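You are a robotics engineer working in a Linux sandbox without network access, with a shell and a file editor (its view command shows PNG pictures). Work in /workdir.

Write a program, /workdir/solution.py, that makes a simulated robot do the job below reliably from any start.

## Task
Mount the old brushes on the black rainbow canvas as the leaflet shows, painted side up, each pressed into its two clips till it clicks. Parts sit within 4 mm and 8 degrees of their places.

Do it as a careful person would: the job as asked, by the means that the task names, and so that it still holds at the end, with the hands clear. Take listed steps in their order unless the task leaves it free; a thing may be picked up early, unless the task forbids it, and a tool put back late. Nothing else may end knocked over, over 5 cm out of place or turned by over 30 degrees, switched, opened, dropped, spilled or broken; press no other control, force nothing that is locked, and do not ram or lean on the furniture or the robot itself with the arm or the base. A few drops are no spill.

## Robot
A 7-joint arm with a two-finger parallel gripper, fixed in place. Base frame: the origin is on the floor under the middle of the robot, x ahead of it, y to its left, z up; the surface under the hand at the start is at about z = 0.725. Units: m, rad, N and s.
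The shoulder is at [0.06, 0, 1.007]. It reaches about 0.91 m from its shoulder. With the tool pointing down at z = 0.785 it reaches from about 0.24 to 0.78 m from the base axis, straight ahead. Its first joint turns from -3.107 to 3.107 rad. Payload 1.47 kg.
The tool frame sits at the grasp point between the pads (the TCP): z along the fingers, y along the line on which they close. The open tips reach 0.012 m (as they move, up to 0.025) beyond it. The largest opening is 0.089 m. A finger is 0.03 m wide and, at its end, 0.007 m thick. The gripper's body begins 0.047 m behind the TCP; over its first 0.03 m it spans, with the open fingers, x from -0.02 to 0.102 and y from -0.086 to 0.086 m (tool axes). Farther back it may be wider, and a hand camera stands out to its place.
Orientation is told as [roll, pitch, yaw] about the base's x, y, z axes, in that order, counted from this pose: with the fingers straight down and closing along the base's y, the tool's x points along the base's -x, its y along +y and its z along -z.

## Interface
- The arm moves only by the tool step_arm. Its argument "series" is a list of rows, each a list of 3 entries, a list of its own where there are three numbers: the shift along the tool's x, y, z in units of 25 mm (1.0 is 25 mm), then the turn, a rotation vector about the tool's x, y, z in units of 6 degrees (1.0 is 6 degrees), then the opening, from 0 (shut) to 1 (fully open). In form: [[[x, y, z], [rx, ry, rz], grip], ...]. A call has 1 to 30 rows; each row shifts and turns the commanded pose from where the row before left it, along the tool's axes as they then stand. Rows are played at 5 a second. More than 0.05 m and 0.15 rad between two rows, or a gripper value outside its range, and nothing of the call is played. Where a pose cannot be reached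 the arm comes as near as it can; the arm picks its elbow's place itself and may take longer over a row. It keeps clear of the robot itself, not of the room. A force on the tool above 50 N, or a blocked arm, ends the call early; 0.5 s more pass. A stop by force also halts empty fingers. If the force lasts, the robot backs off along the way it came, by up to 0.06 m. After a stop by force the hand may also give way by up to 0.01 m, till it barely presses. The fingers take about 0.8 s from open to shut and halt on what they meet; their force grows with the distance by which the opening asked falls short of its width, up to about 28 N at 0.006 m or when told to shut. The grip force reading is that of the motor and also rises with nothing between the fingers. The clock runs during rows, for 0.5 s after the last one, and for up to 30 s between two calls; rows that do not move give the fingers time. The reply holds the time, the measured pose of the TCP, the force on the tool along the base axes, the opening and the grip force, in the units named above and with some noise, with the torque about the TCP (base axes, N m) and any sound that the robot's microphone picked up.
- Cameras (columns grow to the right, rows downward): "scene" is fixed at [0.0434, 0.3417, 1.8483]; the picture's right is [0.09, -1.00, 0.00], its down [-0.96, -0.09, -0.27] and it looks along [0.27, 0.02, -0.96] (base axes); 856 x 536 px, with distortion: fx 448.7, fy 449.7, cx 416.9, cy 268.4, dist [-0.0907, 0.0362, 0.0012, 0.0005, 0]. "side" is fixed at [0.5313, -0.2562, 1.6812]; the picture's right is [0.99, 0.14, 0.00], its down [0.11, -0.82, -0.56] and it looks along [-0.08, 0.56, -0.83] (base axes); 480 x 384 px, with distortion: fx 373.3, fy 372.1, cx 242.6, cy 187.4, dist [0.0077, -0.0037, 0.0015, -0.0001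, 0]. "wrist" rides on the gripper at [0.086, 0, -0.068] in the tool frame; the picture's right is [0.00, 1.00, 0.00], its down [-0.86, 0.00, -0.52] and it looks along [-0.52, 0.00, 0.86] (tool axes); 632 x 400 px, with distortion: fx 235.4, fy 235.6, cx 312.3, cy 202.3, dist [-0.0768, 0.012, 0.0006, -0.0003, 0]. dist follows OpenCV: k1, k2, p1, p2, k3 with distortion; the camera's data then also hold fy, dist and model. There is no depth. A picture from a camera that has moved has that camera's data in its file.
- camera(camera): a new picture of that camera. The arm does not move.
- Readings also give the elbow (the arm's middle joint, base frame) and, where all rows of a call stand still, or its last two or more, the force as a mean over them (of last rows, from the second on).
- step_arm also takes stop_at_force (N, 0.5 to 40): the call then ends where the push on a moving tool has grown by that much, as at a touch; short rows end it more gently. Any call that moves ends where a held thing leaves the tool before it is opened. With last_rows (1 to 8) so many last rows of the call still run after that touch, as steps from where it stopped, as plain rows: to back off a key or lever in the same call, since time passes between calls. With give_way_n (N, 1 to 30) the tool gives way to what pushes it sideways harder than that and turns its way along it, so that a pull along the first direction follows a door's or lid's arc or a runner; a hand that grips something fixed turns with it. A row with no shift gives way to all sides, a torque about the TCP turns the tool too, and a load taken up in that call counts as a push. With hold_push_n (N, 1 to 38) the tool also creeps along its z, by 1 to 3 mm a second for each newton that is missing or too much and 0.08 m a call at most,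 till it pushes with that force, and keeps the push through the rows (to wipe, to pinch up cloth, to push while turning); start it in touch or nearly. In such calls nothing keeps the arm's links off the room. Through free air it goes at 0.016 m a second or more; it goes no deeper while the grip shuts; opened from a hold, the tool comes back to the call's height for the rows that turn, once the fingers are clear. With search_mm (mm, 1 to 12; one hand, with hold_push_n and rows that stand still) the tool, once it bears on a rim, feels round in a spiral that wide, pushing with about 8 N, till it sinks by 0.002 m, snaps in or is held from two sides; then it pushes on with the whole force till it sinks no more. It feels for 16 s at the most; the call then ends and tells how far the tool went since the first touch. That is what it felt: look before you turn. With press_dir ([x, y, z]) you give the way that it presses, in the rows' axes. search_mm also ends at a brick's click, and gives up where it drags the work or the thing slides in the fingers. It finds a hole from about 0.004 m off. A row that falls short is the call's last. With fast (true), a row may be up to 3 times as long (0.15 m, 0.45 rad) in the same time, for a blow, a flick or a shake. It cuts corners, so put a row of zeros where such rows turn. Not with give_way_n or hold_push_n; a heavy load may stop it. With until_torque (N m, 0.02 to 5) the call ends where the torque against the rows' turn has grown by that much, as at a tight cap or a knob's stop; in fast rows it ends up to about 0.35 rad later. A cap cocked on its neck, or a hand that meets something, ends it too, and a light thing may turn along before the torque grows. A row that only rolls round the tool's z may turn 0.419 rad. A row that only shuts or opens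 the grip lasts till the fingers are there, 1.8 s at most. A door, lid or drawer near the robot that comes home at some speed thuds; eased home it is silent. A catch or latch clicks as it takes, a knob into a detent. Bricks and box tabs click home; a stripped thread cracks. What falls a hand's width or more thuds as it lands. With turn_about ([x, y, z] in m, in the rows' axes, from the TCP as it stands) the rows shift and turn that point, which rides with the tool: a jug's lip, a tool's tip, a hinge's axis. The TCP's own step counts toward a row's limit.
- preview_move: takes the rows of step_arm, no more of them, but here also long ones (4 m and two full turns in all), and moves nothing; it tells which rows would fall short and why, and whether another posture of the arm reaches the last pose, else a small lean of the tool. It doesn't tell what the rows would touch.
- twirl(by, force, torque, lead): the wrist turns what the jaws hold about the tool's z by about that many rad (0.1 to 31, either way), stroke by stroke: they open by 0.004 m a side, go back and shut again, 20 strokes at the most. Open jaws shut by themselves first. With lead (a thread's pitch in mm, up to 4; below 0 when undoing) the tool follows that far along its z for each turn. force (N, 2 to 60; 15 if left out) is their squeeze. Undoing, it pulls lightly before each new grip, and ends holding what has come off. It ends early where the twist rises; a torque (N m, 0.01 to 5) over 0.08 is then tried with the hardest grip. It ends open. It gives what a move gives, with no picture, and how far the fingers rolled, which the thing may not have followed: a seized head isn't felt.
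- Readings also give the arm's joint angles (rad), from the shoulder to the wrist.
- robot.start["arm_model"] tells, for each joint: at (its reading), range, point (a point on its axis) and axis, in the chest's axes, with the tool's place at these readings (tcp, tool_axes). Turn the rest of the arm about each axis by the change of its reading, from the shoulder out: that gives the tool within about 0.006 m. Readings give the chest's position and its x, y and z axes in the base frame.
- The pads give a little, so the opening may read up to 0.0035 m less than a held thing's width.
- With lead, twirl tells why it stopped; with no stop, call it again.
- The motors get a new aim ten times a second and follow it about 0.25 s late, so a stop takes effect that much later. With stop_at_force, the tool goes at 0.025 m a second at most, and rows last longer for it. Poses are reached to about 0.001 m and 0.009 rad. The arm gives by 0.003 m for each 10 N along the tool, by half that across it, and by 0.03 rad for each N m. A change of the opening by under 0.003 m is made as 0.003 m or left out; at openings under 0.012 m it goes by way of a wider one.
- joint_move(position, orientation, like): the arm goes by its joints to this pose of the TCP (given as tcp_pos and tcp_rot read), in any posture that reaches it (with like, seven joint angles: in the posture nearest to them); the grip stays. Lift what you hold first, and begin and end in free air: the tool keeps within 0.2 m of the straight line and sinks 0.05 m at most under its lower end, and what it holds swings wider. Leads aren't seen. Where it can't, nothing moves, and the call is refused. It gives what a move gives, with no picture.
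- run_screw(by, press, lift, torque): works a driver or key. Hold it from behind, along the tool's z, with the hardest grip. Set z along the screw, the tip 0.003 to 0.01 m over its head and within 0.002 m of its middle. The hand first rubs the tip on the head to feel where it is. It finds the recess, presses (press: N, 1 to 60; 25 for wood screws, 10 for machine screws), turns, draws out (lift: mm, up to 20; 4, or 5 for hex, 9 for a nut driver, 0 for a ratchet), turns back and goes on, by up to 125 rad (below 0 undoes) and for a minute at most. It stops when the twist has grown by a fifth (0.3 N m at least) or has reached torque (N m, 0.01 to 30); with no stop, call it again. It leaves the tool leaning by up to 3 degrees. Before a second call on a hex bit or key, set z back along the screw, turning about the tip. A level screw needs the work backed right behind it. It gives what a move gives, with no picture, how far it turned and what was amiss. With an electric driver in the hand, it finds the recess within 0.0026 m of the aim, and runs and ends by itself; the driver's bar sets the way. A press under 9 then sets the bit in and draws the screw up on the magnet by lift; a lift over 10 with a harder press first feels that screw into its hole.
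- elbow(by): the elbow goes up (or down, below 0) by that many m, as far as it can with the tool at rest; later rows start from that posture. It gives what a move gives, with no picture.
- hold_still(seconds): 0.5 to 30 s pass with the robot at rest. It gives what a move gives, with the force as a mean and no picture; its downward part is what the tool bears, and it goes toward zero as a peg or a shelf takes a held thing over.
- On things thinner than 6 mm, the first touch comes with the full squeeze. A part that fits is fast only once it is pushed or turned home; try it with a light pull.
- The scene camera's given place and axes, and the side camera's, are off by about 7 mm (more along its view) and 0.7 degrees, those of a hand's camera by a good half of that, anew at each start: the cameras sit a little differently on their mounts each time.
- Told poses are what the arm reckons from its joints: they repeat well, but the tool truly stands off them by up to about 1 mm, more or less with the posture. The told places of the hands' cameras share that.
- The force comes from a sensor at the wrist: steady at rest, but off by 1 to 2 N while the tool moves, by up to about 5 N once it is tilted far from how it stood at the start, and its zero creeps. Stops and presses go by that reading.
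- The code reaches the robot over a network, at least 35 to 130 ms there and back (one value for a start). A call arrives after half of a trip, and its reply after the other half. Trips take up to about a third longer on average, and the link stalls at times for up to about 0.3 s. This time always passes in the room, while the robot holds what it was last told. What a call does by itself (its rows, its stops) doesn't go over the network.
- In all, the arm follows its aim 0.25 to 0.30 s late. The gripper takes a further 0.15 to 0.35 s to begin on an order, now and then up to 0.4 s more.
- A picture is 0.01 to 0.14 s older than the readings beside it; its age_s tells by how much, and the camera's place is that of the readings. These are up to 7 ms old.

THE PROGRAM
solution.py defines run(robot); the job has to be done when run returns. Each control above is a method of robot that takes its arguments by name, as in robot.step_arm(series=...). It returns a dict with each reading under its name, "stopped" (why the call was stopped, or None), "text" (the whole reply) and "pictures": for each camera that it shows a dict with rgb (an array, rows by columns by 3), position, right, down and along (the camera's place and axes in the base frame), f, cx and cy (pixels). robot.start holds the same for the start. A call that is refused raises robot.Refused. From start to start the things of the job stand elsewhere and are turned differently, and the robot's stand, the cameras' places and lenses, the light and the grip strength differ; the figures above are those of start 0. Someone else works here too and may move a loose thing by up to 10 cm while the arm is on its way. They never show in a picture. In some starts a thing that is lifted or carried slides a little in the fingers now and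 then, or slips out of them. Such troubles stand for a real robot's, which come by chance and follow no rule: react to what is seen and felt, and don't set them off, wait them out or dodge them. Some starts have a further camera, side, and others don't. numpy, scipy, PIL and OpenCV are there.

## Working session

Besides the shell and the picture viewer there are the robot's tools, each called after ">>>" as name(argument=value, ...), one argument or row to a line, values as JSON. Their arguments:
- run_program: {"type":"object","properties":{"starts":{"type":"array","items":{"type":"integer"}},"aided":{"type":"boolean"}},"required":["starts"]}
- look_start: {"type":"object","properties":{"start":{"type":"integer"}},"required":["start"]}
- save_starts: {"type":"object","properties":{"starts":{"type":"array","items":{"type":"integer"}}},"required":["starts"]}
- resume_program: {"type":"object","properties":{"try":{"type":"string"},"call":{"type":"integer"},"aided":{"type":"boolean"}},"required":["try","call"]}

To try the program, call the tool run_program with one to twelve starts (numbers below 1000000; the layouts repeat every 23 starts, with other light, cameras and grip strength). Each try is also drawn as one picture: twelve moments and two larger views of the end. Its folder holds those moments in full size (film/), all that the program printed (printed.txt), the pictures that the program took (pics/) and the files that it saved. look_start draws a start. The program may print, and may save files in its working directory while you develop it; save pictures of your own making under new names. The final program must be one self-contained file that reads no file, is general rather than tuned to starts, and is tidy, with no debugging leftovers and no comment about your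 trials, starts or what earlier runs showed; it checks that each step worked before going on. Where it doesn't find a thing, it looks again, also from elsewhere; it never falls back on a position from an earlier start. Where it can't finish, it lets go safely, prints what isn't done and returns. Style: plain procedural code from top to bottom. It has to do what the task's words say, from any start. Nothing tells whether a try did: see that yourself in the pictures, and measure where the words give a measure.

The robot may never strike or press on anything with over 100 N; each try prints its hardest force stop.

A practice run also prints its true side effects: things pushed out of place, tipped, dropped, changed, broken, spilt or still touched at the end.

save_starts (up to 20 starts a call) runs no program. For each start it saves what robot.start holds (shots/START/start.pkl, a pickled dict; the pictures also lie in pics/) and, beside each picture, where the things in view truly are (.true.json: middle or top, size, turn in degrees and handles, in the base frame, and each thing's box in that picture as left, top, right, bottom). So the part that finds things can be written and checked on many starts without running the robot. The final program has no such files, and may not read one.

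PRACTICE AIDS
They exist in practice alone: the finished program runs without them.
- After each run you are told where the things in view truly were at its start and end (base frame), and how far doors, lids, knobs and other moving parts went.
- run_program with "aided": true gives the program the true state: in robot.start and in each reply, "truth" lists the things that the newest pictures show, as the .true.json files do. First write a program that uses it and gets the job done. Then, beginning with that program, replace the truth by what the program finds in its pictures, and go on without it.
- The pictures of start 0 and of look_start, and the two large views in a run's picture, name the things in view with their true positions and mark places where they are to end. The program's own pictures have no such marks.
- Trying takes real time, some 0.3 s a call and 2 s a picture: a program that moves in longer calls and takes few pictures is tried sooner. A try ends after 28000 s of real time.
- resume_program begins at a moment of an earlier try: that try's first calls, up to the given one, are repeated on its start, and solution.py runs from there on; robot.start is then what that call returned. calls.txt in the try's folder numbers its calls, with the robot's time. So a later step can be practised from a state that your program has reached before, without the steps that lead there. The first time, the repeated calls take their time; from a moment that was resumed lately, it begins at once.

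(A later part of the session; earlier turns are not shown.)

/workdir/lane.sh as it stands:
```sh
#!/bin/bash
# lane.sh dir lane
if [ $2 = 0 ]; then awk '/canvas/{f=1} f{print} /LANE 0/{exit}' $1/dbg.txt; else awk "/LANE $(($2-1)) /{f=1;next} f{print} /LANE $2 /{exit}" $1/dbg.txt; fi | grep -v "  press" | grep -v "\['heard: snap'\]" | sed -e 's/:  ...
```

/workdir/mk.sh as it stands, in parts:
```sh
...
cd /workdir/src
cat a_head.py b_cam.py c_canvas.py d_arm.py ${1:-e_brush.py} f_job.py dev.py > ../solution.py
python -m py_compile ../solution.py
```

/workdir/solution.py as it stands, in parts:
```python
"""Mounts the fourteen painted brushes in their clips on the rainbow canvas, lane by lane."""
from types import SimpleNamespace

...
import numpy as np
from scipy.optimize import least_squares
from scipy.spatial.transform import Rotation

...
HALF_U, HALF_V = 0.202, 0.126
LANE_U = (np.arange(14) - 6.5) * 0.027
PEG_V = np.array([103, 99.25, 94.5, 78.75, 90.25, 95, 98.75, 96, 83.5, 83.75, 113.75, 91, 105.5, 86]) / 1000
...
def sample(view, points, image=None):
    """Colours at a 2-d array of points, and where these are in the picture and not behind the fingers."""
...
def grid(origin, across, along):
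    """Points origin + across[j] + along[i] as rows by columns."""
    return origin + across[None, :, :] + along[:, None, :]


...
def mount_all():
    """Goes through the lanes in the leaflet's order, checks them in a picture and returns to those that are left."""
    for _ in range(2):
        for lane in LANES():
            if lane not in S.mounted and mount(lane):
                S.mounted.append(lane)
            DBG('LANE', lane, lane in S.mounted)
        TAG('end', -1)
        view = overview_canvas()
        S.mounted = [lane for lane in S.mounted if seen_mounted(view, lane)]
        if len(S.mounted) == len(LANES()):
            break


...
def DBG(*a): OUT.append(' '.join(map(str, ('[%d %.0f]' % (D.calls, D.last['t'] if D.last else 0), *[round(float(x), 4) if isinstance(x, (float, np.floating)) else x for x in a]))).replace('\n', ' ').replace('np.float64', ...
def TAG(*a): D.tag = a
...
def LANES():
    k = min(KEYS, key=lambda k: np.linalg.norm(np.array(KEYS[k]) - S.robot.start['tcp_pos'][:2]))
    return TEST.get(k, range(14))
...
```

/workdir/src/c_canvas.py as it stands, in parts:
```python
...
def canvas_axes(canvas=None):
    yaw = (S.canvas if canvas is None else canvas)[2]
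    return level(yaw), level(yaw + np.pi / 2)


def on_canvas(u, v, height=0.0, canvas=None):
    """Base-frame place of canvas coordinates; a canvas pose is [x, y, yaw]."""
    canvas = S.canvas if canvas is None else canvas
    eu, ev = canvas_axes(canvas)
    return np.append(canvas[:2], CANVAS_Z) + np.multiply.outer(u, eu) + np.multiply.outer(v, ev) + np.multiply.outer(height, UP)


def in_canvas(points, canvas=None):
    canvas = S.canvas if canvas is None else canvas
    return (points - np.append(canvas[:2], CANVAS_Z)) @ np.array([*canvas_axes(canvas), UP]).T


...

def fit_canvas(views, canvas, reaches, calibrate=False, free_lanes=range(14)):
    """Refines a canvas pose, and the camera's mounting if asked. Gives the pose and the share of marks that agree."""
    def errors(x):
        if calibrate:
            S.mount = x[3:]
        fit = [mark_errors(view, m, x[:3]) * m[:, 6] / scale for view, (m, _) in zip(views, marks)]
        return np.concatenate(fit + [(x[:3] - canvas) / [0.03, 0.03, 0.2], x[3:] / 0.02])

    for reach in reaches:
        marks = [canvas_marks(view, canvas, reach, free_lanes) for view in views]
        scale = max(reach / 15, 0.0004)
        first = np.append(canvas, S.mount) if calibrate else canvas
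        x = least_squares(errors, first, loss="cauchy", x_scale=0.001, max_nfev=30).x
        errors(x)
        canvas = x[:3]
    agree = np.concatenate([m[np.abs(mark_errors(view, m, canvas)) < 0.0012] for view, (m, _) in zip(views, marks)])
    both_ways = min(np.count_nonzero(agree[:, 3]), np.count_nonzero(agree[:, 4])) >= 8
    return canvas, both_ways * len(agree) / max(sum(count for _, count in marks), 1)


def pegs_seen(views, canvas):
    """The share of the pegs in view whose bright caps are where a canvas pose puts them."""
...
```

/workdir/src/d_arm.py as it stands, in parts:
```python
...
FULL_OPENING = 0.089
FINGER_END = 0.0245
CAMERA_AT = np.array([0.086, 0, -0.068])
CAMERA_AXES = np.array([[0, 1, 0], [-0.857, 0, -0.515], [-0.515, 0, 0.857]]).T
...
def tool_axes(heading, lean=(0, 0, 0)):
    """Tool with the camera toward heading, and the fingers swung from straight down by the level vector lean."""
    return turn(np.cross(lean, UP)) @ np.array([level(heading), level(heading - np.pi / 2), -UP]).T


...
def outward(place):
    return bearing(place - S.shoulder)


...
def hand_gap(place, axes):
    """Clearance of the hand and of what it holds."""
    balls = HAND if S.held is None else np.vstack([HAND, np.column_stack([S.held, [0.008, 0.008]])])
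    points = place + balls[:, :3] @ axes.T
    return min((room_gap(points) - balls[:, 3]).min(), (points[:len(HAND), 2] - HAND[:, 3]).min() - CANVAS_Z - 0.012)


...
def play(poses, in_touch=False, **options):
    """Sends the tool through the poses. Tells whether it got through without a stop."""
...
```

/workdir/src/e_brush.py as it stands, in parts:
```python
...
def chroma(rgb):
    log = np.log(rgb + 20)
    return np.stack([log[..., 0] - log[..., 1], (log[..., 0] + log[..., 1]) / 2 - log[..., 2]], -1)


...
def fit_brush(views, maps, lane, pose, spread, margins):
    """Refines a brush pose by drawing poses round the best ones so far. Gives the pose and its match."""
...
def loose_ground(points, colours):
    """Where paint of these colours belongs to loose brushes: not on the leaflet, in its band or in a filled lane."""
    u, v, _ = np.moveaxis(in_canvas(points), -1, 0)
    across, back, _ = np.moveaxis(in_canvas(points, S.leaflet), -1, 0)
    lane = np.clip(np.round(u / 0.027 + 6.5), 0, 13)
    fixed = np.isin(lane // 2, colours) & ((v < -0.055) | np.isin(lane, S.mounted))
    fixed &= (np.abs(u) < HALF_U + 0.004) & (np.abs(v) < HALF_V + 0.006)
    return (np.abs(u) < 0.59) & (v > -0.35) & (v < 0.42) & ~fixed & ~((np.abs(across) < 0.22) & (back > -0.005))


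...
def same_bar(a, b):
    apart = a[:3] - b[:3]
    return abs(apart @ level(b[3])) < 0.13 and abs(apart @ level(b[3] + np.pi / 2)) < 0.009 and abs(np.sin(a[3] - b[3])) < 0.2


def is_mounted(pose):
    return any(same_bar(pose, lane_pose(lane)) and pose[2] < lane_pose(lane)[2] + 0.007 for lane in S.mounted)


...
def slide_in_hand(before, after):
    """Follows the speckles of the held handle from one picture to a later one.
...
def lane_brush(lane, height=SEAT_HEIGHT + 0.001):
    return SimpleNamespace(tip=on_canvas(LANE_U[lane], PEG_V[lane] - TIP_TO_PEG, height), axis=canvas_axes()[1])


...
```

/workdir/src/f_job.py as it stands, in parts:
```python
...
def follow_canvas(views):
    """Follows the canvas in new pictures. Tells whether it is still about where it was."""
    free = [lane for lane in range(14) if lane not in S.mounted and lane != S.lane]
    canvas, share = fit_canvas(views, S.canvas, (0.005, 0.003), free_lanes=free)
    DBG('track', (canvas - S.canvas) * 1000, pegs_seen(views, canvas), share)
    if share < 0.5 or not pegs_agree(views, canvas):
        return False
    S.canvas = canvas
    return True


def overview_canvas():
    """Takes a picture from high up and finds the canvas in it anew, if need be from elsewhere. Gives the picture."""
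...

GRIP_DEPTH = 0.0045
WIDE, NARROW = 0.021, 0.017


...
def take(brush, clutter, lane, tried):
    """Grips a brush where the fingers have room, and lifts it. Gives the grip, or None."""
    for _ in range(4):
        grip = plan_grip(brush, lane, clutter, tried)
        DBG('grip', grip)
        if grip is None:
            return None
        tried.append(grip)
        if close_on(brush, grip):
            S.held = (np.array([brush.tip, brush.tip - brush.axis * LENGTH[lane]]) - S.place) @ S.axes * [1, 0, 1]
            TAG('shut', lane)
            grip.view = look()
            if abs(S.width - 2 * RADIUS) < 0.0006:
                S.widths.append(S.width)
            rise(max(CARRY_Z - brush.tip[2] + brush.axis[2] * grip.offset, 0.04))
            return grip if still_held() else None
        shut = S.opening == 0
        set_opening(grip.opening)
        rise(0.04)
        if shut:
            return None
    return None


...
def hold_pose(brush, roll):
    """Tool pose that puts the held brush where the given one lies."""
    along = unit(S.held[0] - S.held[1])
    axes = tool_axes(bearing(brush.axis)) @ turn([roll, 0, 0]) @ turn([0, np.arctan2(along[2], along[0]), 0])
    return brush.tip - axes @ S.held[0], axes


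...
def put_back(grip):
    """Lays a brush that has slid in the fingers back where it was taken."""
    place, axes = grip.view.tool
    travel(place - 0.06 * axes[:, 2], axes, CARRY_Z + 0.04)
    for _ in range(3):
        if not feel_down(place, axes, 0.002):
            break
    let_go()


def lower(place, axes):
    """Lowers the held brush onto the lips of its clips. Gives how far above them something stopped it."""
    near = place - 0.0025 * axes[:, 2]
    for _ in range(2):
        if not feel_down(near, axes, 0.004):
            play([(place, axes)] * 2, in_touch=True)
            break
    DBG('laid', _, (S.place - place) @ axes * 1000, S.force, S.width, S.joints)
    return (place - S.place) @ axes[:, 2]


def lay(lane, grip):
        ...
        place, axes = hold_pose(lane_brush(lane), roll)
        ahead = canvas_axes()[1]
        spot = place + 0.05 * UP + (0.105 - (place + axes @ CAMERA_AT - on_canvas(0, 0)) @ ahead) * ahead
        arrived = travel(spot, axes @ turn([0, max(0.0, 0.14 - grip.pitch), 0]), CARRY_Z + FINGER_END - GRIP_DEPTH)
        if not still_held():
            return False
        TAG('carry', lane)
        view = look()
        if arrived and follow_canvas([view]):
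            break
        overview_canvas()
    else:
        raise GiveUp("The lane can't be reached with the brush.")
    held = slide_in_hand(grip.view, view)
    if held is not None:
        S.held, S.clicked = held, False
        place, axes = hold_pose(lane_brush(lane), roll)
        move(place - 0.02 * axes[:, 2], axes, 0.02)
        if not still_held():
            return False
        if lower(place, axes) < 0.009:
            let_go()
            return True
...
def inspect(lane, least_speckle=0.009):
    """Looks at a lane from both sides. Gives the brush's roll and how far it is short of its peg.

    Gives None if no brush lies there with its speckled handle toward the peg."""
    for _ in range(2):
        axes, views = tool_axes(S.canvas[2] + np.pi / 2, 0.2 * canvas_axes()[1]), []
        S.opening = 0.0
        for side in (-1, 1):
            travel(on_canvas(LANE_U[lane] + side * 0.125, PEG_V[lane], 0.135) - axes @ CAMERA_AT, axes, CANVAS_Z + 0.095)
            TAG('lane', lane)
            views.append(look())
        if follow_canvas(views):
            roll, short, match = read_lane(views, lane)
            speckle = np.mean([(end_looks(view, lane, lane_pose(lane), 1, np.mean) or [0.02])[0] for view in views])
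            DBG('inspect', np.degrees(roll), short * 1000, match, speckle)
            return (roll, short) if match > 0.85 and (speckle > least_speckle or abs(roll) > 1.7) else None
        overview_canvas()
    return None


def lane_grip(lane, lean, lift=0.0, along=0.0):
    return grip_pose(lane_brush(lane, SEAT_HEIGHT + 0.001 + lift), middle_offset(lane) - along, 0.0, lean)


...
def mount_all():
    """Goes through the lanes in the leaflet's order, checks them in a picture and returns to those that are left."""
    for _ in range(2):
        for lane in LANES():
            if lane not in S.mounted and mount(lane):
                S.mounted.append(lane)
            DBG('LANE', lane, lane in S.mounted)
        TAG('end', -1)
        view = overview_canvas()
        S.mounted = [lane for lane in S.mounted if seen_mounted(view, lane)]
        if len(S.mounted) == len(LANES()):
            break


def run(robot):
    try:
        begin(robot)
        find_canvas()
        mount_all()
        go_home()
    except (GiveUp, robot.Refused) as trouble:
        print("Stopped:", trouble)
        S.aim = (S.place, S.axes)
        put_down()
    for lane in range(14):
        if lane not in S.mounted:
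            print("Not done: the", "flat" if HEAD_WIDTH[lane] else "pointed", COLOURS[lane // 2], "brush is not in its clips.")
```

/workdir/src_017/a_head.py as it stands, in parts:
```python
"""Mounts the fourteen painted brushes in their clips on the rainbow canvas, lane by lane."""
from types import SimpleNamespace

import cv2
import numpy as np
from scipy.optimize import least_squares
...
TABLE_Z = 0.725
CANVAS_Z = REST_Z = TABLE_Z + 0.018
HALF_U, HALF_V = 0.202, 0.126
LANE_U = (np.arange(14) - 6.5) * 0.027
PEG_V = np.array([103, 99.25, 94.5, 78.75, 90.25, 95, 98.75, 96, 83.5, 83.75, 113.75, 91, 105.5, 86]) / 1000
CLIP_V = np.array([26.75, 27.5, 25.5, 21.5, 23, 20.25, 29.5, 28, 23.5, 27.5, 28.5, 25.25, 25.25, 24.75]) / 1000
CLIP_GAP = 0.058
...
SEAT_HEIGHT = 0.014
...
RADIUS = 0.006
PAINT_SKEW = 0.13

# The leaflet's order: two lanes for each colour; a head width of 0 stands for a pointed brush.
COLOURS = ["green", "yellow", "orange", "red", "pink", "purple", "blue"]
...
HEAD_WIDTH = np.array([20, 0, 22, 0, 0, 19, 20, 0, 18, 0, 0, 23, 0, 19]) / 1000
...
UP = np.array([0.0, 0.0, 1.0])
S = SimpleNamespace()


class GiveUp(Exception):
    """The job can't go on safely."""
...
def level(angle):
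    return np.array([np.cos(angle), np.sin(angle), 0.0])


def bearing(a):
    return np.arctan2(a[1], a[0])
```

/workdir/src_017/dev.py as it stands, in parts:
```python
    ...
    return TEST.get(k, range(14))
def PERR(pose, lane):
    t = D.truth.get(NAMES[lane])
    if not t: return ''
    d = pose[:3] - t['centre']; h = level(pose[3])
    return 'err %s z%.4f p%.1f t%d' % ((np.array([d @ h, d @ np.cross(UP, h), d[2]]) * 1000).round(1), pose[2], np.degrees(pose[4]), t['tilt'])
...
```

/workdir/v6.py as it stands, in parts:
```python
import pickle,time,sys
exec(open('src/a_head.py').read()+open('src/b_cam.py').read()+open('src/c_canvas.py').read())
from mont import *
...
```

```bash
cd /workdir && cp -r src src_020 && for d in runs/020_*; do echo "== $d surveys $(grep -c ' loose ' $d/dbg.txt) regrips $(grep -c ' regrip ' $d/dbg.txt) probes $(grep -c 'lane grip 0.0 0.0' $d/dbg.txt) failedpress $(grep -c 'pressed False' $d/dbg.txt) $(grep ' cpu ' $d/dbg.txt | cut -d] -f2) minfinal $(grep ' final ' $d/dbg.txt | awk '{print $NF}' | sort -n | head -1) maxpress $(grep 'pressed True' $d/dbg.txt | awk '{print $5}' | sort -n | tail -1)"; grep "MOVED\|slid\|OFF\|thud\|pressed False" $d/dbg.txt | grep -v "canvas" | cut -c1-170 | head -8; done
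```

```text
== runs/020_start24 surveys 3 regrips 0 probes 2 failedpress 0  cpu 73.0092 pictures 107 minfinal 1.8831 maxpress 26.7
[340 579]   slid [0. 0. 0.] 0.7925
== runs/020_start30 surveys 3 regrips 7 probes 2 failedpress 0  cpu 64.6016 pictures 119 minfinal 1.801 maxpress 27.2
[119 197] MOVED pointed yellow brush [0.388, -0.291, 0.749] [0.417, 0.101, 0.757] 175.0 79.0 ('survey', 3)
[248 408] MOVED pointed orange brush [0.56, -0.351, 0.748] [0.559, -0.362, 0.746] -175.0 -174.0 ('survey', 4)
[352 570]   slid [-0.5  0.  10. ] 0.439
[516 802]   slid [-0.3 -1.   0. ] 0.9571
== runs/020_start33 surveys 2 regrips 0 probes 4 failedpress 0  cpu 50.7972 pictures 101 minfinal 1.8029 maxpress 30.5
[223 358]   slid [0. 0. 0.] 0.8404
[311 482]   slid [ -0.2   0.  -10. ] 0.7409
[425 642]   slid [0. 0. 0.] 0.7019
== runs/020_start37 surveys 1 regrips 0 probes 0 failedpress 0  cpu 36.2245 pictures 93 minfinal 1.8255 maxpress 28.6
== runs/020_start38 surveys 1 regrips 0 probes 3 failedpress 0  cpu 35.6923 pictures 93 minfinal 1.9026 maxpress 27.5
== runs/020_start44 surveys 2 regrips 0 probes 0 failedpress 0  cpu 47.0393 pictures 104 minfinal 1.7769 maxpress 24.6
[271 403] MOVED pointed pink brush [0.26, -0.315, 0.731] [0.255, -0.345, 0.731] -3.0 -3.0 ('hover', 9)
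[279 416]   slid [  20.    0. -210.] 0.3068
[285 430] MOVED pointed pink brush [0.423, -0.027, 0.805] [0.256, -0.345, 0.731] -89.0 -2.0 ('survey', 9)
== runs/020_start45 surveys 1 regrips 0 probes 3 failedpress 0  cpu 36.0585 pictures 93 minfinal 1.9328 maxpress 27.6
== runs/020_start47 surveys 1 regrips 5 probes 5 failedpress 0  cpu 37.6181 pictures 103 minfinal 1.8481 maxpress 26.6
[58 112]   slid [0.7 0.  0. ] 0.9821
== runs/020_start53 surveys 1 regrips 0 probes 4 failedpress 0  cpu 35.8073 pictures 93 minfinal 1.8526 maxpress 26.4
[137 224]   slid [ -3.1   0.  -60. ] 0.6313
[163 262]   slid [4. 0. 0.] 0.9498
[217 339]   slid [0. 0. 0.] 0.5775
== runs/020_start64 surveys 2 regrips 1 probes 1 failedpress 0  cpu 51.4014 pictures 104 minfinal 1.9471 maxpress 26.8
[112 186] MOVED pointed yellow brush [0.255, -0.028, 0.731] [0.293, 0.01, 0.731] 175.0 171.0 ('survey', 3)
[135 234]   slid [ -0.2   0.  -10. ] 0.7373
[158 269] MOVED flat pink brush [0.648, -0.283, 0.739] [0.643, -0.294, 0.735] -122.0 -113.0 ('shut', 4)
[392 607]   slid [ -0.2   0.  -10. ] 0.8236
```

View /workdir/runs/020_start30/film.png

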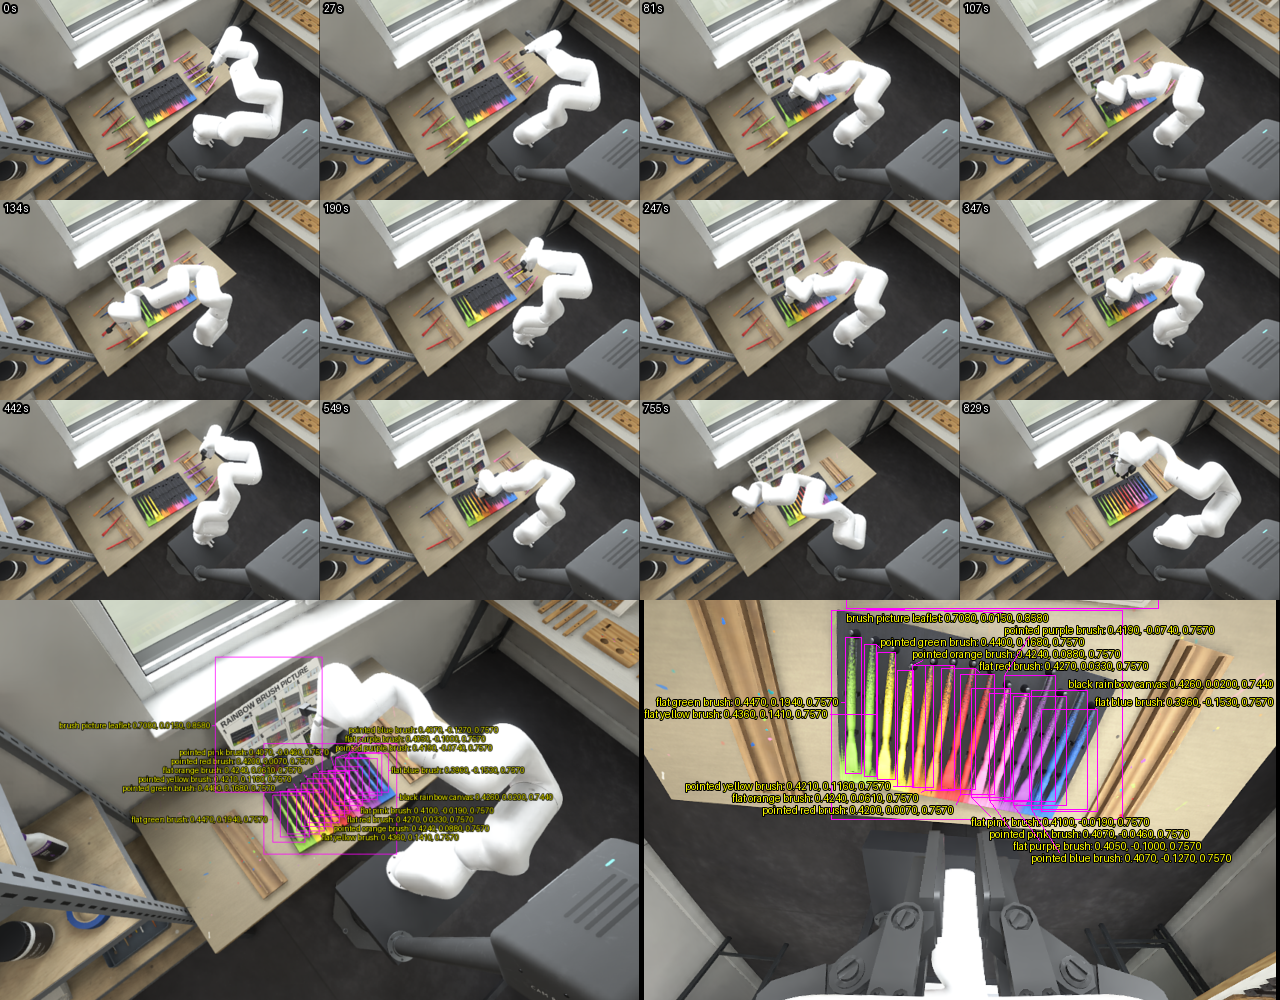

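```bash
cd /workdir && ./lane.sh runs/020_start30 3 | grep -v "track\|down short\|likeness\|leaflet\|  pull" | cut -c1-140 | head -70; echo; echo ==== 44;  ./lane.sh runs/020_start44 9 | grep -v "track\|down short\|leaflet" | cut -c1-140 | head -16
```

```text
[108 180] side 0.801 -0.098 -0.098 err [0.6 1.3 0.9] z0.749 p-0.1 t0
[110 182] hover 0.703 -0.089 err [0.1 0.5 0. ] z0.749 p0.0 t0 0.891
[110 182] grip (offset=(0.080), aside=0, opening=0.021, blocked=(0.123), cost=(0.367), pitch=(0.0), roll=(0.0))
[113 188] shut 0.012 [0.3 0.1 0.8] [-0.155 -0.258 -0.3  ]
[114 188]   truth in hand shut [-0.154 -0.191  0.001] 0
[116 193]   > step_arm stopped in row 15: the held thing left the tool; the commanded pose is ['stopped in row 15: the held thing left the t
[119 197] MOVED pointed yellow brush [0.388, -0.291, 0.749] [0.417, 0.101, 0.757] 175.0 79.0 ('survey', 3)
[131 216] loose 1:0.86/-0.10 2:0.92/0.14 2:0.65/-0.19 2:0.29/-0.01 3:0.91/0.19 3:0.86/-0.11 4:0.77/0.09 4:0.68/-0.07 5:0.85/0.27 5:0.81/-0.2
[133 233] side 0.871 -0.098 -0.098 err [-0.5 -1.8 -0.5] z0.756 p-0.1 t90
[135 235] hover 0.838 -0.162 err [ 0.  -0.6  1.6] z0.758 p0.2 t90 0.948
[135 235] grip (offset=(0.080), aside=0, opening=0.021, blocked=(0.027), cost=(0.0), pitch=(0.0), roll=(0.0))
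[138 241] shut 0.012 [0.7 0.3 0.4] [ 0.221 -0.334 -0.114]
[140 242]   truth in hand shut [ 0.11   0.285 -1.351] 90
[143 245]   truth in hand carry [-0.396  0.437 -2.33 ] 90
[146 250] laid 0 [-0.342 -0.79  -0.485] [0.4 1.8 1.2] 0.012 [-0.11   0.113  0.424  2.539 -0.094  0.497  0.522]
[150 254]   truth in lane [-0.175 -0.112  0.   ] 245.0 90
[152 257]   truth in lane [-0.175 -0.112  0.   ] 245.0 90
[152 257] inspect -80.0 0.5 0.952 0.042
[155 263] lane grip 0.0 -0.0 0.012 [-0.09   0.235 -0.1  ]
[156 265] regrip 0.0 0.58 0.0
[158 268]   > step_arm stopped in row 3 [-0.321, 0.127, 0.415, 2.585, 1.091, 0.592, -0.764]
[159 270]   > step_arm stopped in row 3 [-0.319, 0.122, 0.412, 2.59, 1.082, 0.59, -0.749]
[159 270] laid 1 [-0.832  0.474 -6.732] [0.1 2.4 1. ] 0.012 [-0.319  0.122  0.412  2.59   1.082  0.59  -0.749]
[163 277]   > step_arm stopped in row 11 [-0.192, 0.124, 0.501, 2.541, -0.117, 0.494, 0.538]
[164 278] lane grip 0.0 -0.0 0.012 [ 0.146  0.508 -2.2  ]
[165 280] regrip 0.0 0.58 0.0
[167 283]   > step_arm stopped in row 3 [-0.524, 0.143, 0.62, 2.587, 1.042, 0.569, -0.728]
[168 284]   > step_arm stopped in row 3 [-0.525, 0.141, 0.62, 2.59, 1.061, 0.56, -0.745]
[168 284] laid 1 [ 0.494  0.131 -6.029] [0.7 2.5 2.2] 0.012 [-0.525  0.141  0.62   2.59   1.061  0.56  -0.745]
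[172 291]   > step_arm stopped in row 10 [-0.38, 0.143, 0.684, 2.539, -0.199, 0.503, 0.6]
[173 293] lane grip 0.0 -0.0 0.012 [-0.201  0.955 -1.8  ]
[174 294] regrip 0.0 0.0 0.0
[177 299] laid 0 [ 0.505  0.16  -1.6  ] [ 0.2 -1.6  3.4] 0.012 [-0.386  0.147  0.686  2.539 -0.182  0.494  0.581]
[181 304]   truth in lane [-0.297  0.88   1.   ] -1.0 59
[183 306]   truth in lane [-0.297  0.88   1.   ] -1.0 59
[183 306] inspect -42.5 -0.5 0.955 0.082
[186 312] lane grip 0.0 -0.0 0.012 [-0.38 -0.33  0.1 ]
[187 314] regrip 0.0 0.58 0.0
[189 317]   > step_arm stopped in row 3 [-0.749, 0.176, 0.84, 2.594, 1.007, 0.525, -0.712]
[191 320] laid 1 [ 0.189  1.036 -1.6  ] [ 0.3 -0.2  4.4] 0.012 [-0.74   0.19   0.838  2.595  1.007  0.503 -0.707]
[195 327]   > step_arm stopped in row 11 [-0.555, 0.175, 0.845, 2.532, -0.267, 0.513, 0.649]
[196 329] lane grip 0.0 -0.0 0.012 [-0.166  0.55  -1.5  ]
[197 330] regrip 0.0 0.0 0.0
[200 335] laid 0 [ 0.292  0.188 -1.9  ] [-2.7 -2.   7.3] 0.012 [-0.553  0.168  0.843  2.539 -0.272  0.499  0.646]
[204 340]   truth in lane [-0.419  1.873  0.   ] 0.0 45
[206 343]   truth in lane [-0.419  1.873  0.   ] 0.0 45
[206 343] inspect -27.5 -2.0 0.962 0.073
[209 349] lane grip 0.0 0.002 0.012 [-0.033 -0.079  0.   ]
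[210 350] regrip 0.0 0.58 -0.002
[213 355] laid 0 [ 0.761 -0.841 -2.403] [-0.7 -1.2  8.2] 0.012 [-1.082  0.305  1.157  2.615  0.803  0.419 -0.574]
[217 363]   > step_arm stopped in row 10 [-1.609, -0.318, 1.981, 2.515, 0.564, 0.572, 0.031]
[218 364] lane grip 0.0 -0.0 0.012 [ 0.367  0.028 -0.6  ]
[219 366] regrip 0.0 0.0 0.0
[222 370] laid 0 [ 0.092 -0.541 -0.7  ] [-0.3 -0.6  3.5] 0.012 [-1.597 -0.319  1.976  2.517  0.562  0.567  0.038]
[226 375]   truth in lane [-0.297  0.88   1.   ] 0.0 1
[228 378]   truth in lane [-0.297  0.88   1.   ] 0.0 1
[228 378] inspect -5.0 0.5 0.959 0.062
[235 387] pressed True 26.9 [0.2 0.  0.2]
[235 387] LANE 3 True

==== 44
[269 401] side 0.722 -0.066 -0.017 err [0.4 0.5 0.8] z0.731 p0.2 t0
[271 403] MOVED pointed pink brush [0.26, -0.315, 0.731] [0.255, -0.345, 0.731] -3.0 -3.0 ('hover', 9)
[271 403] hover 0.473 0.009 err [29.3 -1.2 -2.7] z0.728 p-0.2 t0 0.385
[271 403] grip (offset=(0.079), aside=0, opening=0.021, blocked=(0.063), cost=(0.0), pitch=(0.0), roll=(0.0))
[273 408]   > step_arm stopped in row 9 [-0.344, 0.178, -0.602, 2.63, 0.271, 0.375, -2.719]
[275 411] shut 0.011 [-1.7  2.   7.9] [-0.89   0.075 -0.648]
[276 411]   truth in hand shut [-29.215  -0.158  -2.744] 0
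[279 416]   truth in hand carry [-30.541   0.135  -3.145] 8
[279 416]   likeness 0.180 637
[279 416]   slid [  20.    0. -210.] 0.306
[285 430] MOVED pointed pink brush [0.423, -0.027, 0.805] [0.256, -0.345, 0.731] -89.0 -2.0 ('survey', 9)
[297 450] loose 4:0.47/-0.04 4:0.29/-0.01 5:0.85/-0.22 5:0.84/0.24 5:0.35/0.10 6:1.00/-0.20 6:0.92/0.26
[299 468] side 0.763 -0.089 -0.044 err [-1.  -0.3  0.8] z0.731 p0.5 t0
[301 470] hover 0.722 -0.100 err [-1.2  0.5  0. ] z0.731 p0.0 t0 0.665
[301 470] grip (offset=(0.079), aside=0, opening=0.021, blocked=(0.0), cost=(0.0), pitch=(0.0), roll=(0.0))
[304 477] shut 0.011 [ 0.1  0.4 -0.5] [ 0.097 -0.452 -0.2  ]
```

```bash
cd /workdir && cat mk.sh && cat > clean.py <<'E'
import re,ast
text=''.join(open('src/%s.py'%n).read() for n in 'a_head b_cam c_canvas d_arm e_brush f_job'.split())
text='\n'.join(l for l in text.split('\n') if not re.match(r'\s*(DBG|TAG)\(',l))
text=text.replace('len(LANES())','14').replace('LANES()','range(14)')
text=re.sub(r'\n{4,}','\n\n\n',text).rstrip()+'\n'
open('solution.py','w').write(text)
tree=ast.parse(text)
loads={n.id for n in ast.walk(tree) if isinstance(n,ast.Name) and isinstance(n.ctx,ast.Load)}
for n in tree.body:
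    if isinstance(n,ast.FunctionDef):
        if n.name not in loads and n.name!='run': print('unused function',n.name)
        st={x.id for x in ast.walk(n) if isinstance(x,ast.Name) and isinstance(x.ctx,ast.Store)}|{a.arg for a in n.args.args}
        ld={x.id for x in ast.walk(n) if isinstance(x,ast.Name) and isinstance(x.ctx,ast.Load)}
        if st-ld-{'_'}: print(n.name,'unused',st-ld-{'_'})
    if isinstance(n,ast.Assign):
        for x in ast.walk(n):
            if isinstance(x,ast.Name) and isinstance(x.ctx,ast.Store) and x.id not in loads: print('unused const',x.id)
import builtins
defs={x.id for x in ast.walk(tree) if isinstance(x,ast.Name) and isinstance(x.ctx,ast.Store)}|{x.name for x in ast.walk(tree) if isinstance(x,(ast.FunctionDef,ast.ClassDef,ast.ExceptHandler))}|{x.arg for x in ast.walk(tree) if isinstance(x,ast.arg)}|set(dir(builtins))|{'np','cv2','SimpleNamespace','least_squares','Rotation'}
print('undefined',loads-defs)
at=[(x.attr,type(x.ctx).__name__) for x in ast.walk(tree) if isinstance(x,ast.Attribute) and isinstance(x.value,ast.Name) and x.value.id=='S']
print('S set only',{a for a,c in at if c=='Store'}-{a for a,c in at if c=='Load'},'S never set',{a for a,c in at if c=='Load'}-{a for a,c in at if c=='Store'})
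print(len(text.splitlines()),'lines; longest',max(map(len,text.splitlines())), 'over 130:',sum(len(l)>130 for l in text.splitlines()))
E
python clean.py
```

```text
#!/bin/bash
cd /workdir/src
cat a_head.py b_cam.py c_canvas.py d_arm.py ${1:-e_brush.py} f_job.py dev.py > ../solution.py
python -m py_compile ../solution.py
undefined set()
S set only set() S never set set()
1366 lines; longest 147 over 130: 13
```

```bash
cd /workdir && python - <<'E'
def sub(p,*pairs):
    s=open(p).read()
    for a,b in pairs:
        assert s.count(a)==1,(p,a,s.count(a))
        s=s.replace(a,b)
    open(p,'w').write(s)
sub('src/f_job.py',
("""    for _ in range(4):
        place, axes = hold_pose(lane_brush(lane), roll)""","""    for attempt in range(3):
        place, axes = hold_pose(lane_brush(lane), roll)"""),
("""        if arrived and follow_canvas([view]):
            break
        overview_canvas()
    else:
        raise GiveUp("The lane can't be reached with the brush.")
    held = slide_in_hand(grip.view, view)
""","""        if arrived and (follow_canvas([view]) or attempt):
            break
        overview_canvas()
    held = slide_in_hand(grip.view, view) if arrived else None
"""),
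("""    for _ in range(2):
        axes, views = tool_axes(S.canvas[2]""","""    for attempt in range(2):
        axes, views = tool_axes(S.canvas[2]"""),
("""        if follow_canvas(views):
            roll, short""","""        if follow_canvas(views) or attempt:
            roll, short"""),
("""if match > 0.85 and (speckle > least_speckle or abs(roll) > 1.7) else None
        overview_canvas()
    return None
""","""if match > 0.83 and (speckle > least_speckle or abs(roll) > 1.7) else None
        overview_canvas()
"""),
('"""Lays a brush that has slid in the fingers back where it was taken."""','"""Lays the held brush back where it was taken."""'),
)
E
python clean.py; awk 'length>125{print FILENAME":"FNR": "$0}' src/[a-f]_[hcabj]*.py | grep -v "DBG(" | cut -c1-175
```

```text
undefined set()
S set only set() S never set set()
1363 lines; longest 147 over 130: 13
src/c_canvas.py:12:     return np.append(canvas[:2], CANVAS_Z) + np.multiply.outer(u, eu) + np.multiply.outer(v, ev) + np.multiply.outer(height, UP)
src/c_canvas.py:129:     shares = [pegs_seen(views, np.append(on_canvas(0.027 * lanes, 0, canvas=canvas)[:2], canvas[2])) for lanes in range(-5, 6)]
src/c_canvas.py:136: LEAFLET_PICTURES = np.array([[[-148, 87], [-44, 71], [-57, 13], [-164, 31]], [[45, 81], [153, 81], [153, 12], [45, 12]]]) / 1000
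src/d_arm.py:144:         lack = max(wanted - min(hand_gap(*pose) for pose in poses), min(0.27, radius[0], radius[-1]) - 0.005 - min(radius), 0)
src/d_arm.py:199:     return SimpleNamespace(**{**vars(S.first_view), "place": place + axes @ CAMERA_AT, "axes": axes @ CAMERA_AXES, "opening": 0.0})
src/e_brush.py:29:     handle = np.minimum(np.interp(s, [0, 0.03, 0.045], [0.0031, 0.0053, RADIUS]), np.interp(back, [0.068, 0.08], [0.0046, RADIUS]))
src/e_brush.py:80:         unlikely = 20 * np.maximum(TABLE_Z + 0.003 + slant - poses[:, 2], 0) + 10 * np.maximum(poses[:, 2] - highest, 0) + 2 * slant
src/e_brush.py:82:         scatter = (best - pose).T @ (best - pose) / len(best) + np.diag(np.square(margin * np.array([0.1, 0.1, 0.1, 1.5, 1.5])))
src/e_brush.py:120:         along, off = ((poses[..., :3] - pose[:3]) @ np.array([level(pose[3]), level(pose[3] + np.pi / 2)]).T).transpose(2, 0, 1)
src/e_brush.py:140:     signs = [np.tanh(0.6 * np.log((tip[0] + 0.004) / (head[0] + 0.004)) + (head[1] - tip[1]) / 1.2) for tip, head in ends if tip and head]
src/e_brush.py:148:     tint = np.concatenate([chroma(rgb[seen]) - S.cast for rgb, seen in (sample(view, points) for view in views)] + [np.zeros((1, 2))])
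src/e_brush.py:162:             fit, match = fit_brush(views, maps, lane, first, [0.005, 0.005, 0.008, 0.03, 0.1], [0.004] * 3 + [0.003] * 3 + [0.002] * 4)
src/e_brush.py:190:         if brush.match > 0.28 and not is_mounted(brush.pose) and not any(same_bar(brush.pose, other.pose) for other in brushes):
src/e_brush.py:201:     return abs(apart @ level(b[3])) < 0.13 and abs(apart @ level(b[3] + np.pi / 2)) < 0.009 and abs(np.sin(a[3] - b[3])) < 0.2
src/e_brush.py:225:     tips, heads = (place + np.outer((z.ravel() - place[2]) / ray[2], ray) for z, ray in zip(np.meshgrid(heights, heights), rays))
src/e_brush.py:229:     pose, _ = fit_brush(views, maps, lane, first, [0.003, 0.003, 0.003, 0.02, 0.04], [0.003] * 3 + [0.0018] * 4 + [0.001] * 5)
src/e_brush.py:241:     points = grid(brush.tip, np.outer(np.arange(-24, 25) * 0.001, level(bearing(brush.axis) - np.pi / 2)), -np.outer(along, brush.axis))
src/e_brush.py:309:         profiles.append((paint[shaft].mean(0) - np.median(paint[:6]), glare[shaft].mean(0), cv2.GaussianBlur(painted, (13, 1), 2.5)[:, 8:-8]))
src/f_job.py:5: SURVEY = [(-0.10, -0.02, 0.23, 75, 0, 0.016), (-0.35, -0.09, 0.31, 0, 20, FULL_OPENING), (-0.37, 0.11, 0.32, 0, 28, FULL_OPENING),
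src/f_job.py:6:           (0.37, 0.11, 0.32, 0, 28, FULL_OPENING), (0.35, -0.09, 0.31, 0, 20, FULL_OPENING), (0.10, -0.02, 0.23, -75, 0, 0.016)]
src/f_job.py:155:             again = sum(25 * np.exp(-abs(offset - old.offset) / 0.03) + 12 * (offset == old.offset and aside == old.aside) for old in tried)
src/f_job.py:156:             sites.append(SimpleNamespace(offset=offset, aside=aside, opening=opening, blocked=blocked, cost=cost + extra + again))
src/f_job.py:168:         leans = [(cost + 1.5e6 * max(0.0055 - bite(lane, offset, *lean), 0) ** 2, *lean) for cost, *lean in leans if bite(lane, offset, *lean) > 0]
src/f_job.py:292:     over_canvas = np.all(np.abs(in_canvas(place)[:2]) < [HALF_U + 0.02, HALF_V + 0.02]) and place[2] > CANVAS_Z + FINGER_END - 0.003
src/f_job.py:415:     """Shuts the fingers on the brush that lies in a lane. Gives the force reading from free air, or None if they hold nothing."""
src/f_job.py:444:         play([lane_grip(lane, lean, 0.005, start + shift * share) for share, lean in np.linspace([0, first_lean], [1, last_lean], 7)])
src/f_job.py:466:     while not S.clicked and rest[2] < free_force[2] + 2.5 and push[2] < 41 and aim[2] > top[2] - 0.034 and S.place[2] > top[2] - 0.005:
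src/f_job.py:468:         aim = aim - down * UP - 0.46 * min(down, max(top[2] - aim[2] + down, 0)) * level(outward(top)) + 0.0001 * push * [1, 1, 0]
src/f_job.py:527:     u, v = np.meshgrid(LANE_U[lane] + np.array([-0.003, 0, 0.003]), np.linspace(CLIP_V[lane] - CLIP_GAP, PEG_V[lane] - 0.045, 30))
src/f_job.py:528:     handle, margin = (sample(view, points)[0].max(-1) for points in (on_canvas(u, v, SEAT_HEIGHT), on_canvas(u, 0 * v + 0.121)))
src/f_job.py:566:             print("Not done: the", "flat" if HEAD_WIDTH[lane] else "pointed", COLOURS[lane // 2], "brush is not in its clips.")
```

```bash
cd /workdir && cat > sub.py <<'E'
def sub(p,*pairs):
    s=open(p).read()
    for a,b in pairs:
        assert s.count(a)==1,(p,a,s.count(a))
        s=s.replace(a,b)
    open(p,'w').write(s)
E
python - <<'E'
from sub import sub
sub('src/a_head.py',
('''"""Mounts the fourteen painted brushes in their clips on the rainbow canvas, lane by lane."""''',
'''"""Mounts the fourteen painted brushes in their clips on the rainbow canvas, lane by lane.

The hand camera finds the canvas and the loose brushes. Each brush is looked at from close by, gripped, laid on the
lips of its clips, checked for place and roll, and pressed home until the clips are heard to click.
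"""'''),
("LANE_U = (np.arange(14) - 6.5) * 0.027\n","LANES = 14\nLANE_PITCH = 0.027\nLANE_U = (np.arange(LANES) - 6.5) * LANE_PITCH\n"),
("PAINT_SKEW = 0.13\n","PAINT_SKEW = 0.13  # rad by which a handle's paint is off its upper face\n"),
("S = SimpleNamespace()\n","S = SimpleNamespace()  # what is known of the robot and of the table\n"),
)
sub('src/c_canvas.py',
("    return np.append(canvas[:2], CANVAS_Z) + np.multiply.outer(u, eu) + np.multiply.outer(v, ev) + np.multiply.outer(height, UP)\n",
 "    along = np.multiply.outer\n    return np.append(canvas[:2], CANVAS_Z) + along(u, eu) + along(v, ev) + along(height, UP)\n"),
("    shares = [pegs_seen(views, np.append(on_canvas(0.027 * lanes, 0, canvas=canvas)[:2], canvas[2])) for lanes in range(-5, 6)]\n",
 "    one_lane = LANE_PITCH * canvas_axes(canvas)[0]\n    shares = [pegs_seen(views, canvas + lanes * one_lane) for lanes in range(-5, 6)]\n"),
("[-164, 31]], [[45, 81]","[-164, 31]],\n                             [[45, 81]"),
("free_lanes=range(14)","free_lanes=range(LANES)"),
)
sub('src/d_arm.py',
("        lack = max(wanted - min(hand_gap(*pose) for pose in poses), min(0.27, radius[0], radius[-1]) - 0.005 - min(radius), 0)\n",
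 "        too_near_base = min(0.27, radius[0], radius[-1]) - 0.005 - min(radius)\n        lack = max(wanted - min(hand_gap(*pose) for pose in poses), too_near_base, 0)\n"),
('''    return SimpleNamespace(**{**vars(S.first_view), "place": place + axes @ CAMERA_AT, "axes": axes @ CAMERA_AXES, "opening": 0.0})\n''',
 '''    view = SimpleNamespace(**vars(S.first_view))\n    view.place, view.axes, view.opening = place + axes @ CAMERA_AT, axes @ CAMERA_AXES, 0.0\n    return view\n'''),
)
sub('src/e_brush.py',
("[0.0031, 0.0053, RADIUS]), np.interp(back","[0.0031, 0.0053, RADIUS]),\n                        np.interp(back"),
("""        unlikely = 20 * np.maximum(TABLE_Z + 0.003 + slant - poses[:, 2], 0) + 10 * np.maximum(poses[:, 2] - highest, 0) + 2 * slant
""","""        sunk, afloat = np.maximum(TABLE_Z + 0.003 + slant - poses[:, 2], 0), np.maximum(poses[:, 2] - highest, 0)
        unlikely = 20 * sunk + 10 * afloat + 2 * slant
"""),
("""        scatter = (best - pose).T @ (best - pose) / len(best) + np.diag(np.square(margin * np.array([0.1, 0.1, 0.1, 1.5, 1.5])))
""","""        least_spread = margin * np.array([0.1, 0.1, 0.1, 1.5, 1.5])
        scatter = (best - pose).T @ (best - pose) / len(best) + np.diag(np.square(least_spread))
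"""),
("""        along, off = ((poses[..., :3] - pose[:3]) @ np.array([level(pose[3]), level(pose[3] + np.pi / 2)]).T).transpose(2, 0, 1)
""","""        along, off = ((poses[..., :3] - pose[:3]) @ level(pose[3] + angle) for angle in (0, np.pi / 2))
"""),
("(head[1] - tip[1]) / 1.2) for tip, head","(head[1] - tip[1]) / 1.2)\n             for tip, head"),
("""    tint = np.concatenate([chroma(rgb[seen]) - S.cast for rgb, seen in (sample(view, points) for view in views)] + [np.zeros((1, 2))])
""","""    samples = [sample(view, points) for view in views]
    tint = np.concatenate([chroma(rgb[seen]) - S.cast for rgb, seen in samples] + [np.zeros((1, 2))])
"""),
("""            fit, match = fit_brush(views, maps, lane, first, [0.005, 0.005, 0.008, 0.03, 0.1], [0.004] * 3 + [0.003] * 3 + [0.002] * 4)
""","""            margins = [0.004] * 3 + [0.003] * 3 + [0.002] * 4
            fit, match = fit_brush(views, maps, lane, first, [0.005, 0.005, 0.008, 0.03, 0.1], margins)
"""),
("""        if brush.match > 0.28 and not is_mounted(brush.pose) and not any(same_bar(brush.pose, other.pose) for other in brushes):
""","""        listed = any(same_bar(brush.pose, other.pose) for other in brushes)
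        if brush.match > 0.28 and not listed and not is_mounted(brush.pose):
"""),
("""    apart = a[:3] - b[:3]
    return abs(apart @ level(b[3])) < 0.13 and abs(apart @ level(b[3] + np.pi / 2)) < 0.009 and abs(np.sin(a[3] - b[3])) < 0.2
""","""    along, off = ((a[:3] - b[:3]) @ level(b[3] + angle) for angle in (0, np.pi / 2))
    return abs(along) < 0.13 and abs(off) < 0.009 and abs(np.sin(a[3] - b[3])) < 0.2
"""),
("ray[2], ray) for z, ray in zip","ray[2], ray)\n                   for z, ray in zip"),
("""    pose, _ = fit_brush(views, maps, lane, first, [0.003, 0.003, 0.003, 0.02, 0.04], [0.003] * 3 + [0.0018] * 4 + [0.001] * 5)
""","""    margins = [0.003] * 3 + [0.0018] * 4 + [0.001] * 5
    pose, _ = fit_brush(views, maps, lane, first, [0.003, 0.003, 0.003, 0.02, 0.04], margins)
"""),
("""    points = grid(brush.tip, np.outer(np.arange(-24, 25) * 0.001, level(bearing(brush.axis) - np.pi / 2)), -np.outer(along, brush.axis))
""","""    across = np.outer(np.arange(-24, 25) * 0.001, level(bearing(brush.axis) - np.pi / 2))
    points = grid(brush.tip, across, -np.outer(along, brush.axis))
"""),
("""        profiles.append((paint[shaft].mean(0) - np.median(paint[:6]), glare[shaft].mean(0), cv2.GaussianBlur(painted, (13, 1), 2.5)[:, 8:-8]))
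""","""        model = cv2.GaussianBlur(painted, (13, 1), 2.5)[:, 8:-8]
        profiles.append((paint[shaft].mean(0) - np.median(paint[:6]), glare[shaft].mean(0), model))
"""),
("np.round(u / 0.027 + 6.5), 0, 13)","np.round(u / LANE_PITCH + 6.5), 0, LANES - 1)"),
)
sub('src/f_job.py',
("""SURVEY = [(-0.10, -0.02, 0.23, 75, 0, 0.016), (-0.35, -0.09, 0.31, 0, 20, FULL_OPENING), (-0.37, 0.11, 0.32, 0, 28, FULL_OPENING),
          (0.37, 0.11, 0.32, 0, 28, FULL_OPENING), (0.35, -0.09, 0.31, 0, 20, FULL_OPENING), (0.10, -0.02, 0.23, -75, 0, 0.016)]
""","""SURVEY = [(-0.10, -0.02, 0.23, 75, 0, 0.016), (-0.35, -0.09, 0.31, 0, 20, FULL_OPENING),
          (-0.37, 0.11, 0.32, 0, 28, FULL_OPENING), (0.37, 0.11, 0.32, 0, 28, FULL_OPENING),
          (0.35, -0.09, 0.31, 0, 20, FULL_OPENING), (0.10, -0.02, 0.23, -75, 0, 0.016)]
"""),
("""            again = sum(25 * np.exp(-abs(offset - old.offset) / 0.03) + 12 * (offset == old.offset and aside == old.aside) for old in tried)
            sites.append(SimpleNamespace(offset=offset, aside=aside, opening=opening, blocked=blocked, cost=cost + extra + again))
""","""            for old in tried:
                extra += 25 * np.exp(-abs(offset - old.offset) / 0.03) + 12 * (offset == old.offset and aside == old.aside)
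            sites.append(SimpleNamespace(offset=offset, aside=aside, opening=opening, blocked=blocked, cost=cost + extra))
"""),
("** 2, *lean) for cost, *lean in leans if","** 2, *lean)\n                 for cost, *lean in leans if"),
("""    over_canvas = np.all(np.abs(in_canvas(place)[:2]) < [HALF_U + 0.02, HALF_V + 0.02]) and place[2] > CANVAS_Z + FINGER_END - 0.003
""","""    u, v, height = in_canvas(place)
    over_canvas = abs(u) < HALF_U + 0.02 and abs(v) < HALF_V + 0.02 and height > FINGER_END - 0.003
"""),
('''    """Shuts the fingers on the brush that lies in a lane. Gives the force reading from free air, or None if they hold nothing."""''',
'''    """Shuts the fingers on the brush that lies in a lane.

    Gives the force reading from free air, or None if they hold nothing."""'''),
("""        play([lane_grip(lane, lean, 0.005, start + shift * share) for share, lean in np.linspace([0, first_lean], [1, last_lean], 7)])
""","""        steps = np.linspace([start, first_lean], [start + shift, last_lean], 7)
        play([lane_grip(lane, lean, 0.005, along) for along, lean in steps])
"""),
("""    while not S.clicked and rest[2] < free_force[2] + 2.5 and push[2] < 41 and aim[2] > top[2] - 0.034 and S.place[2] > top[2] - 0.005:
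        down = 0.005 if push[2] < 2 else 0.0025
        aim = aim - down * UP - 0.46 * min(down, max(top[2] - aim[2] + down, 0)) * level(outward(top)) + 0.0001 * push * [1, 1, 0]
""","""    touched_early = rest[2] >= free_force[2] + 2.5
    while not (S.clicked or touched_early) and push[2] < 41 and aim[2] > top[2] - 0.034 and S.place[2] > top[2] - 0.005:
        down = 0.005 if push[2] < 2 else 0.0025
        # The arm gives outward under load, so the aim is drawn inward as it sinks, and away from any side force.
        inward = 0.46 * min(down, max(top[2] - aim[2] + down, 0))
        aim = aim - down * UP - inward * level(outward(top)) + 0.0001 * push * [1, 1, 0]
"""),
("""    u, v = np.meshgrid(LANE_U[lane] + np.array([-0.003, 0, 0.003]), np.linspace(CLIP_V[lane] - CLIP_GAP, PEG_V[lane] - 0.045, 30))
    handle, margin = (sample(view, points)[0].max(-1) for points in (on_canvas(u, v, SEAT_HEIGHT), on_canvas(u, 0 * v + 0.121)))
""","""    along = np.linspace(CLIP_V[lane] - CLIP_GAP, PEG_V[lane] - 0.045, 30)
    u, v = np.meshgrid(LANE_U[lane] + np.array([-0.003, 0, 0.003]), along)
    handle = sample(view, on_canvas(u, v, SEAT_HEIGHT))[0].max(-1)
    margin = sample(view, on_canvas(u, HALF_V - 0.005))[0].max(-1)
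"""),
("""    for lane in range(14):
        if lane not in S.mounted:
            print("Not done: the", "flat" if HEAD_WIDTH[lane] else "pointed", COLOURS[lane // 2], "brush is not in its clips.")
""","""    for lane in range(LANES):
        if lane not in S.mounted:
            kind = "flat" if HEAD_WIDTH[lane] else "pointed"
            print(f"Not done: the {kind} {COLOURS[lane // 2]} brush is not in its clips.")
"""),
("for lane in range(14) if lane not in S.mounted and","for lane in range(LANES) if lane not in S.mounted and"),
("for lane in LANES():","for lane in range(LANES):"),
("== len(LANES()):","== LANES:"),
("GRIP_DEPTH = 0.0045\nWIDE, NARROW = 0.021, 0.017\n","GRIP_DEPTH = 0.0045  # how far the fingertips reach below a handle's axis\nWIDE, NARROW = 0.021, 0.017  # openings with which the fingers go down round a handle\n"),
)
s=open('src/dev.py').read()
s=s[:s.index('KEYS = ')]+s[s.index('def PERR'):]
open('src/dev.py','w').write(s)
sub('clean.py',("text=text.replace('len(LANES())','14').replace('LANES()','range(14)')\n",""))
E
python clean.py; grep -n -i "trial\|debug\|start [0-9]\|earlier run\|DBG\|TAG\|truth\|open(" solution.py
```

```text
undefined set()
S set only set() S never set set()
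1399 lines; longest 125 over 130: 0
```

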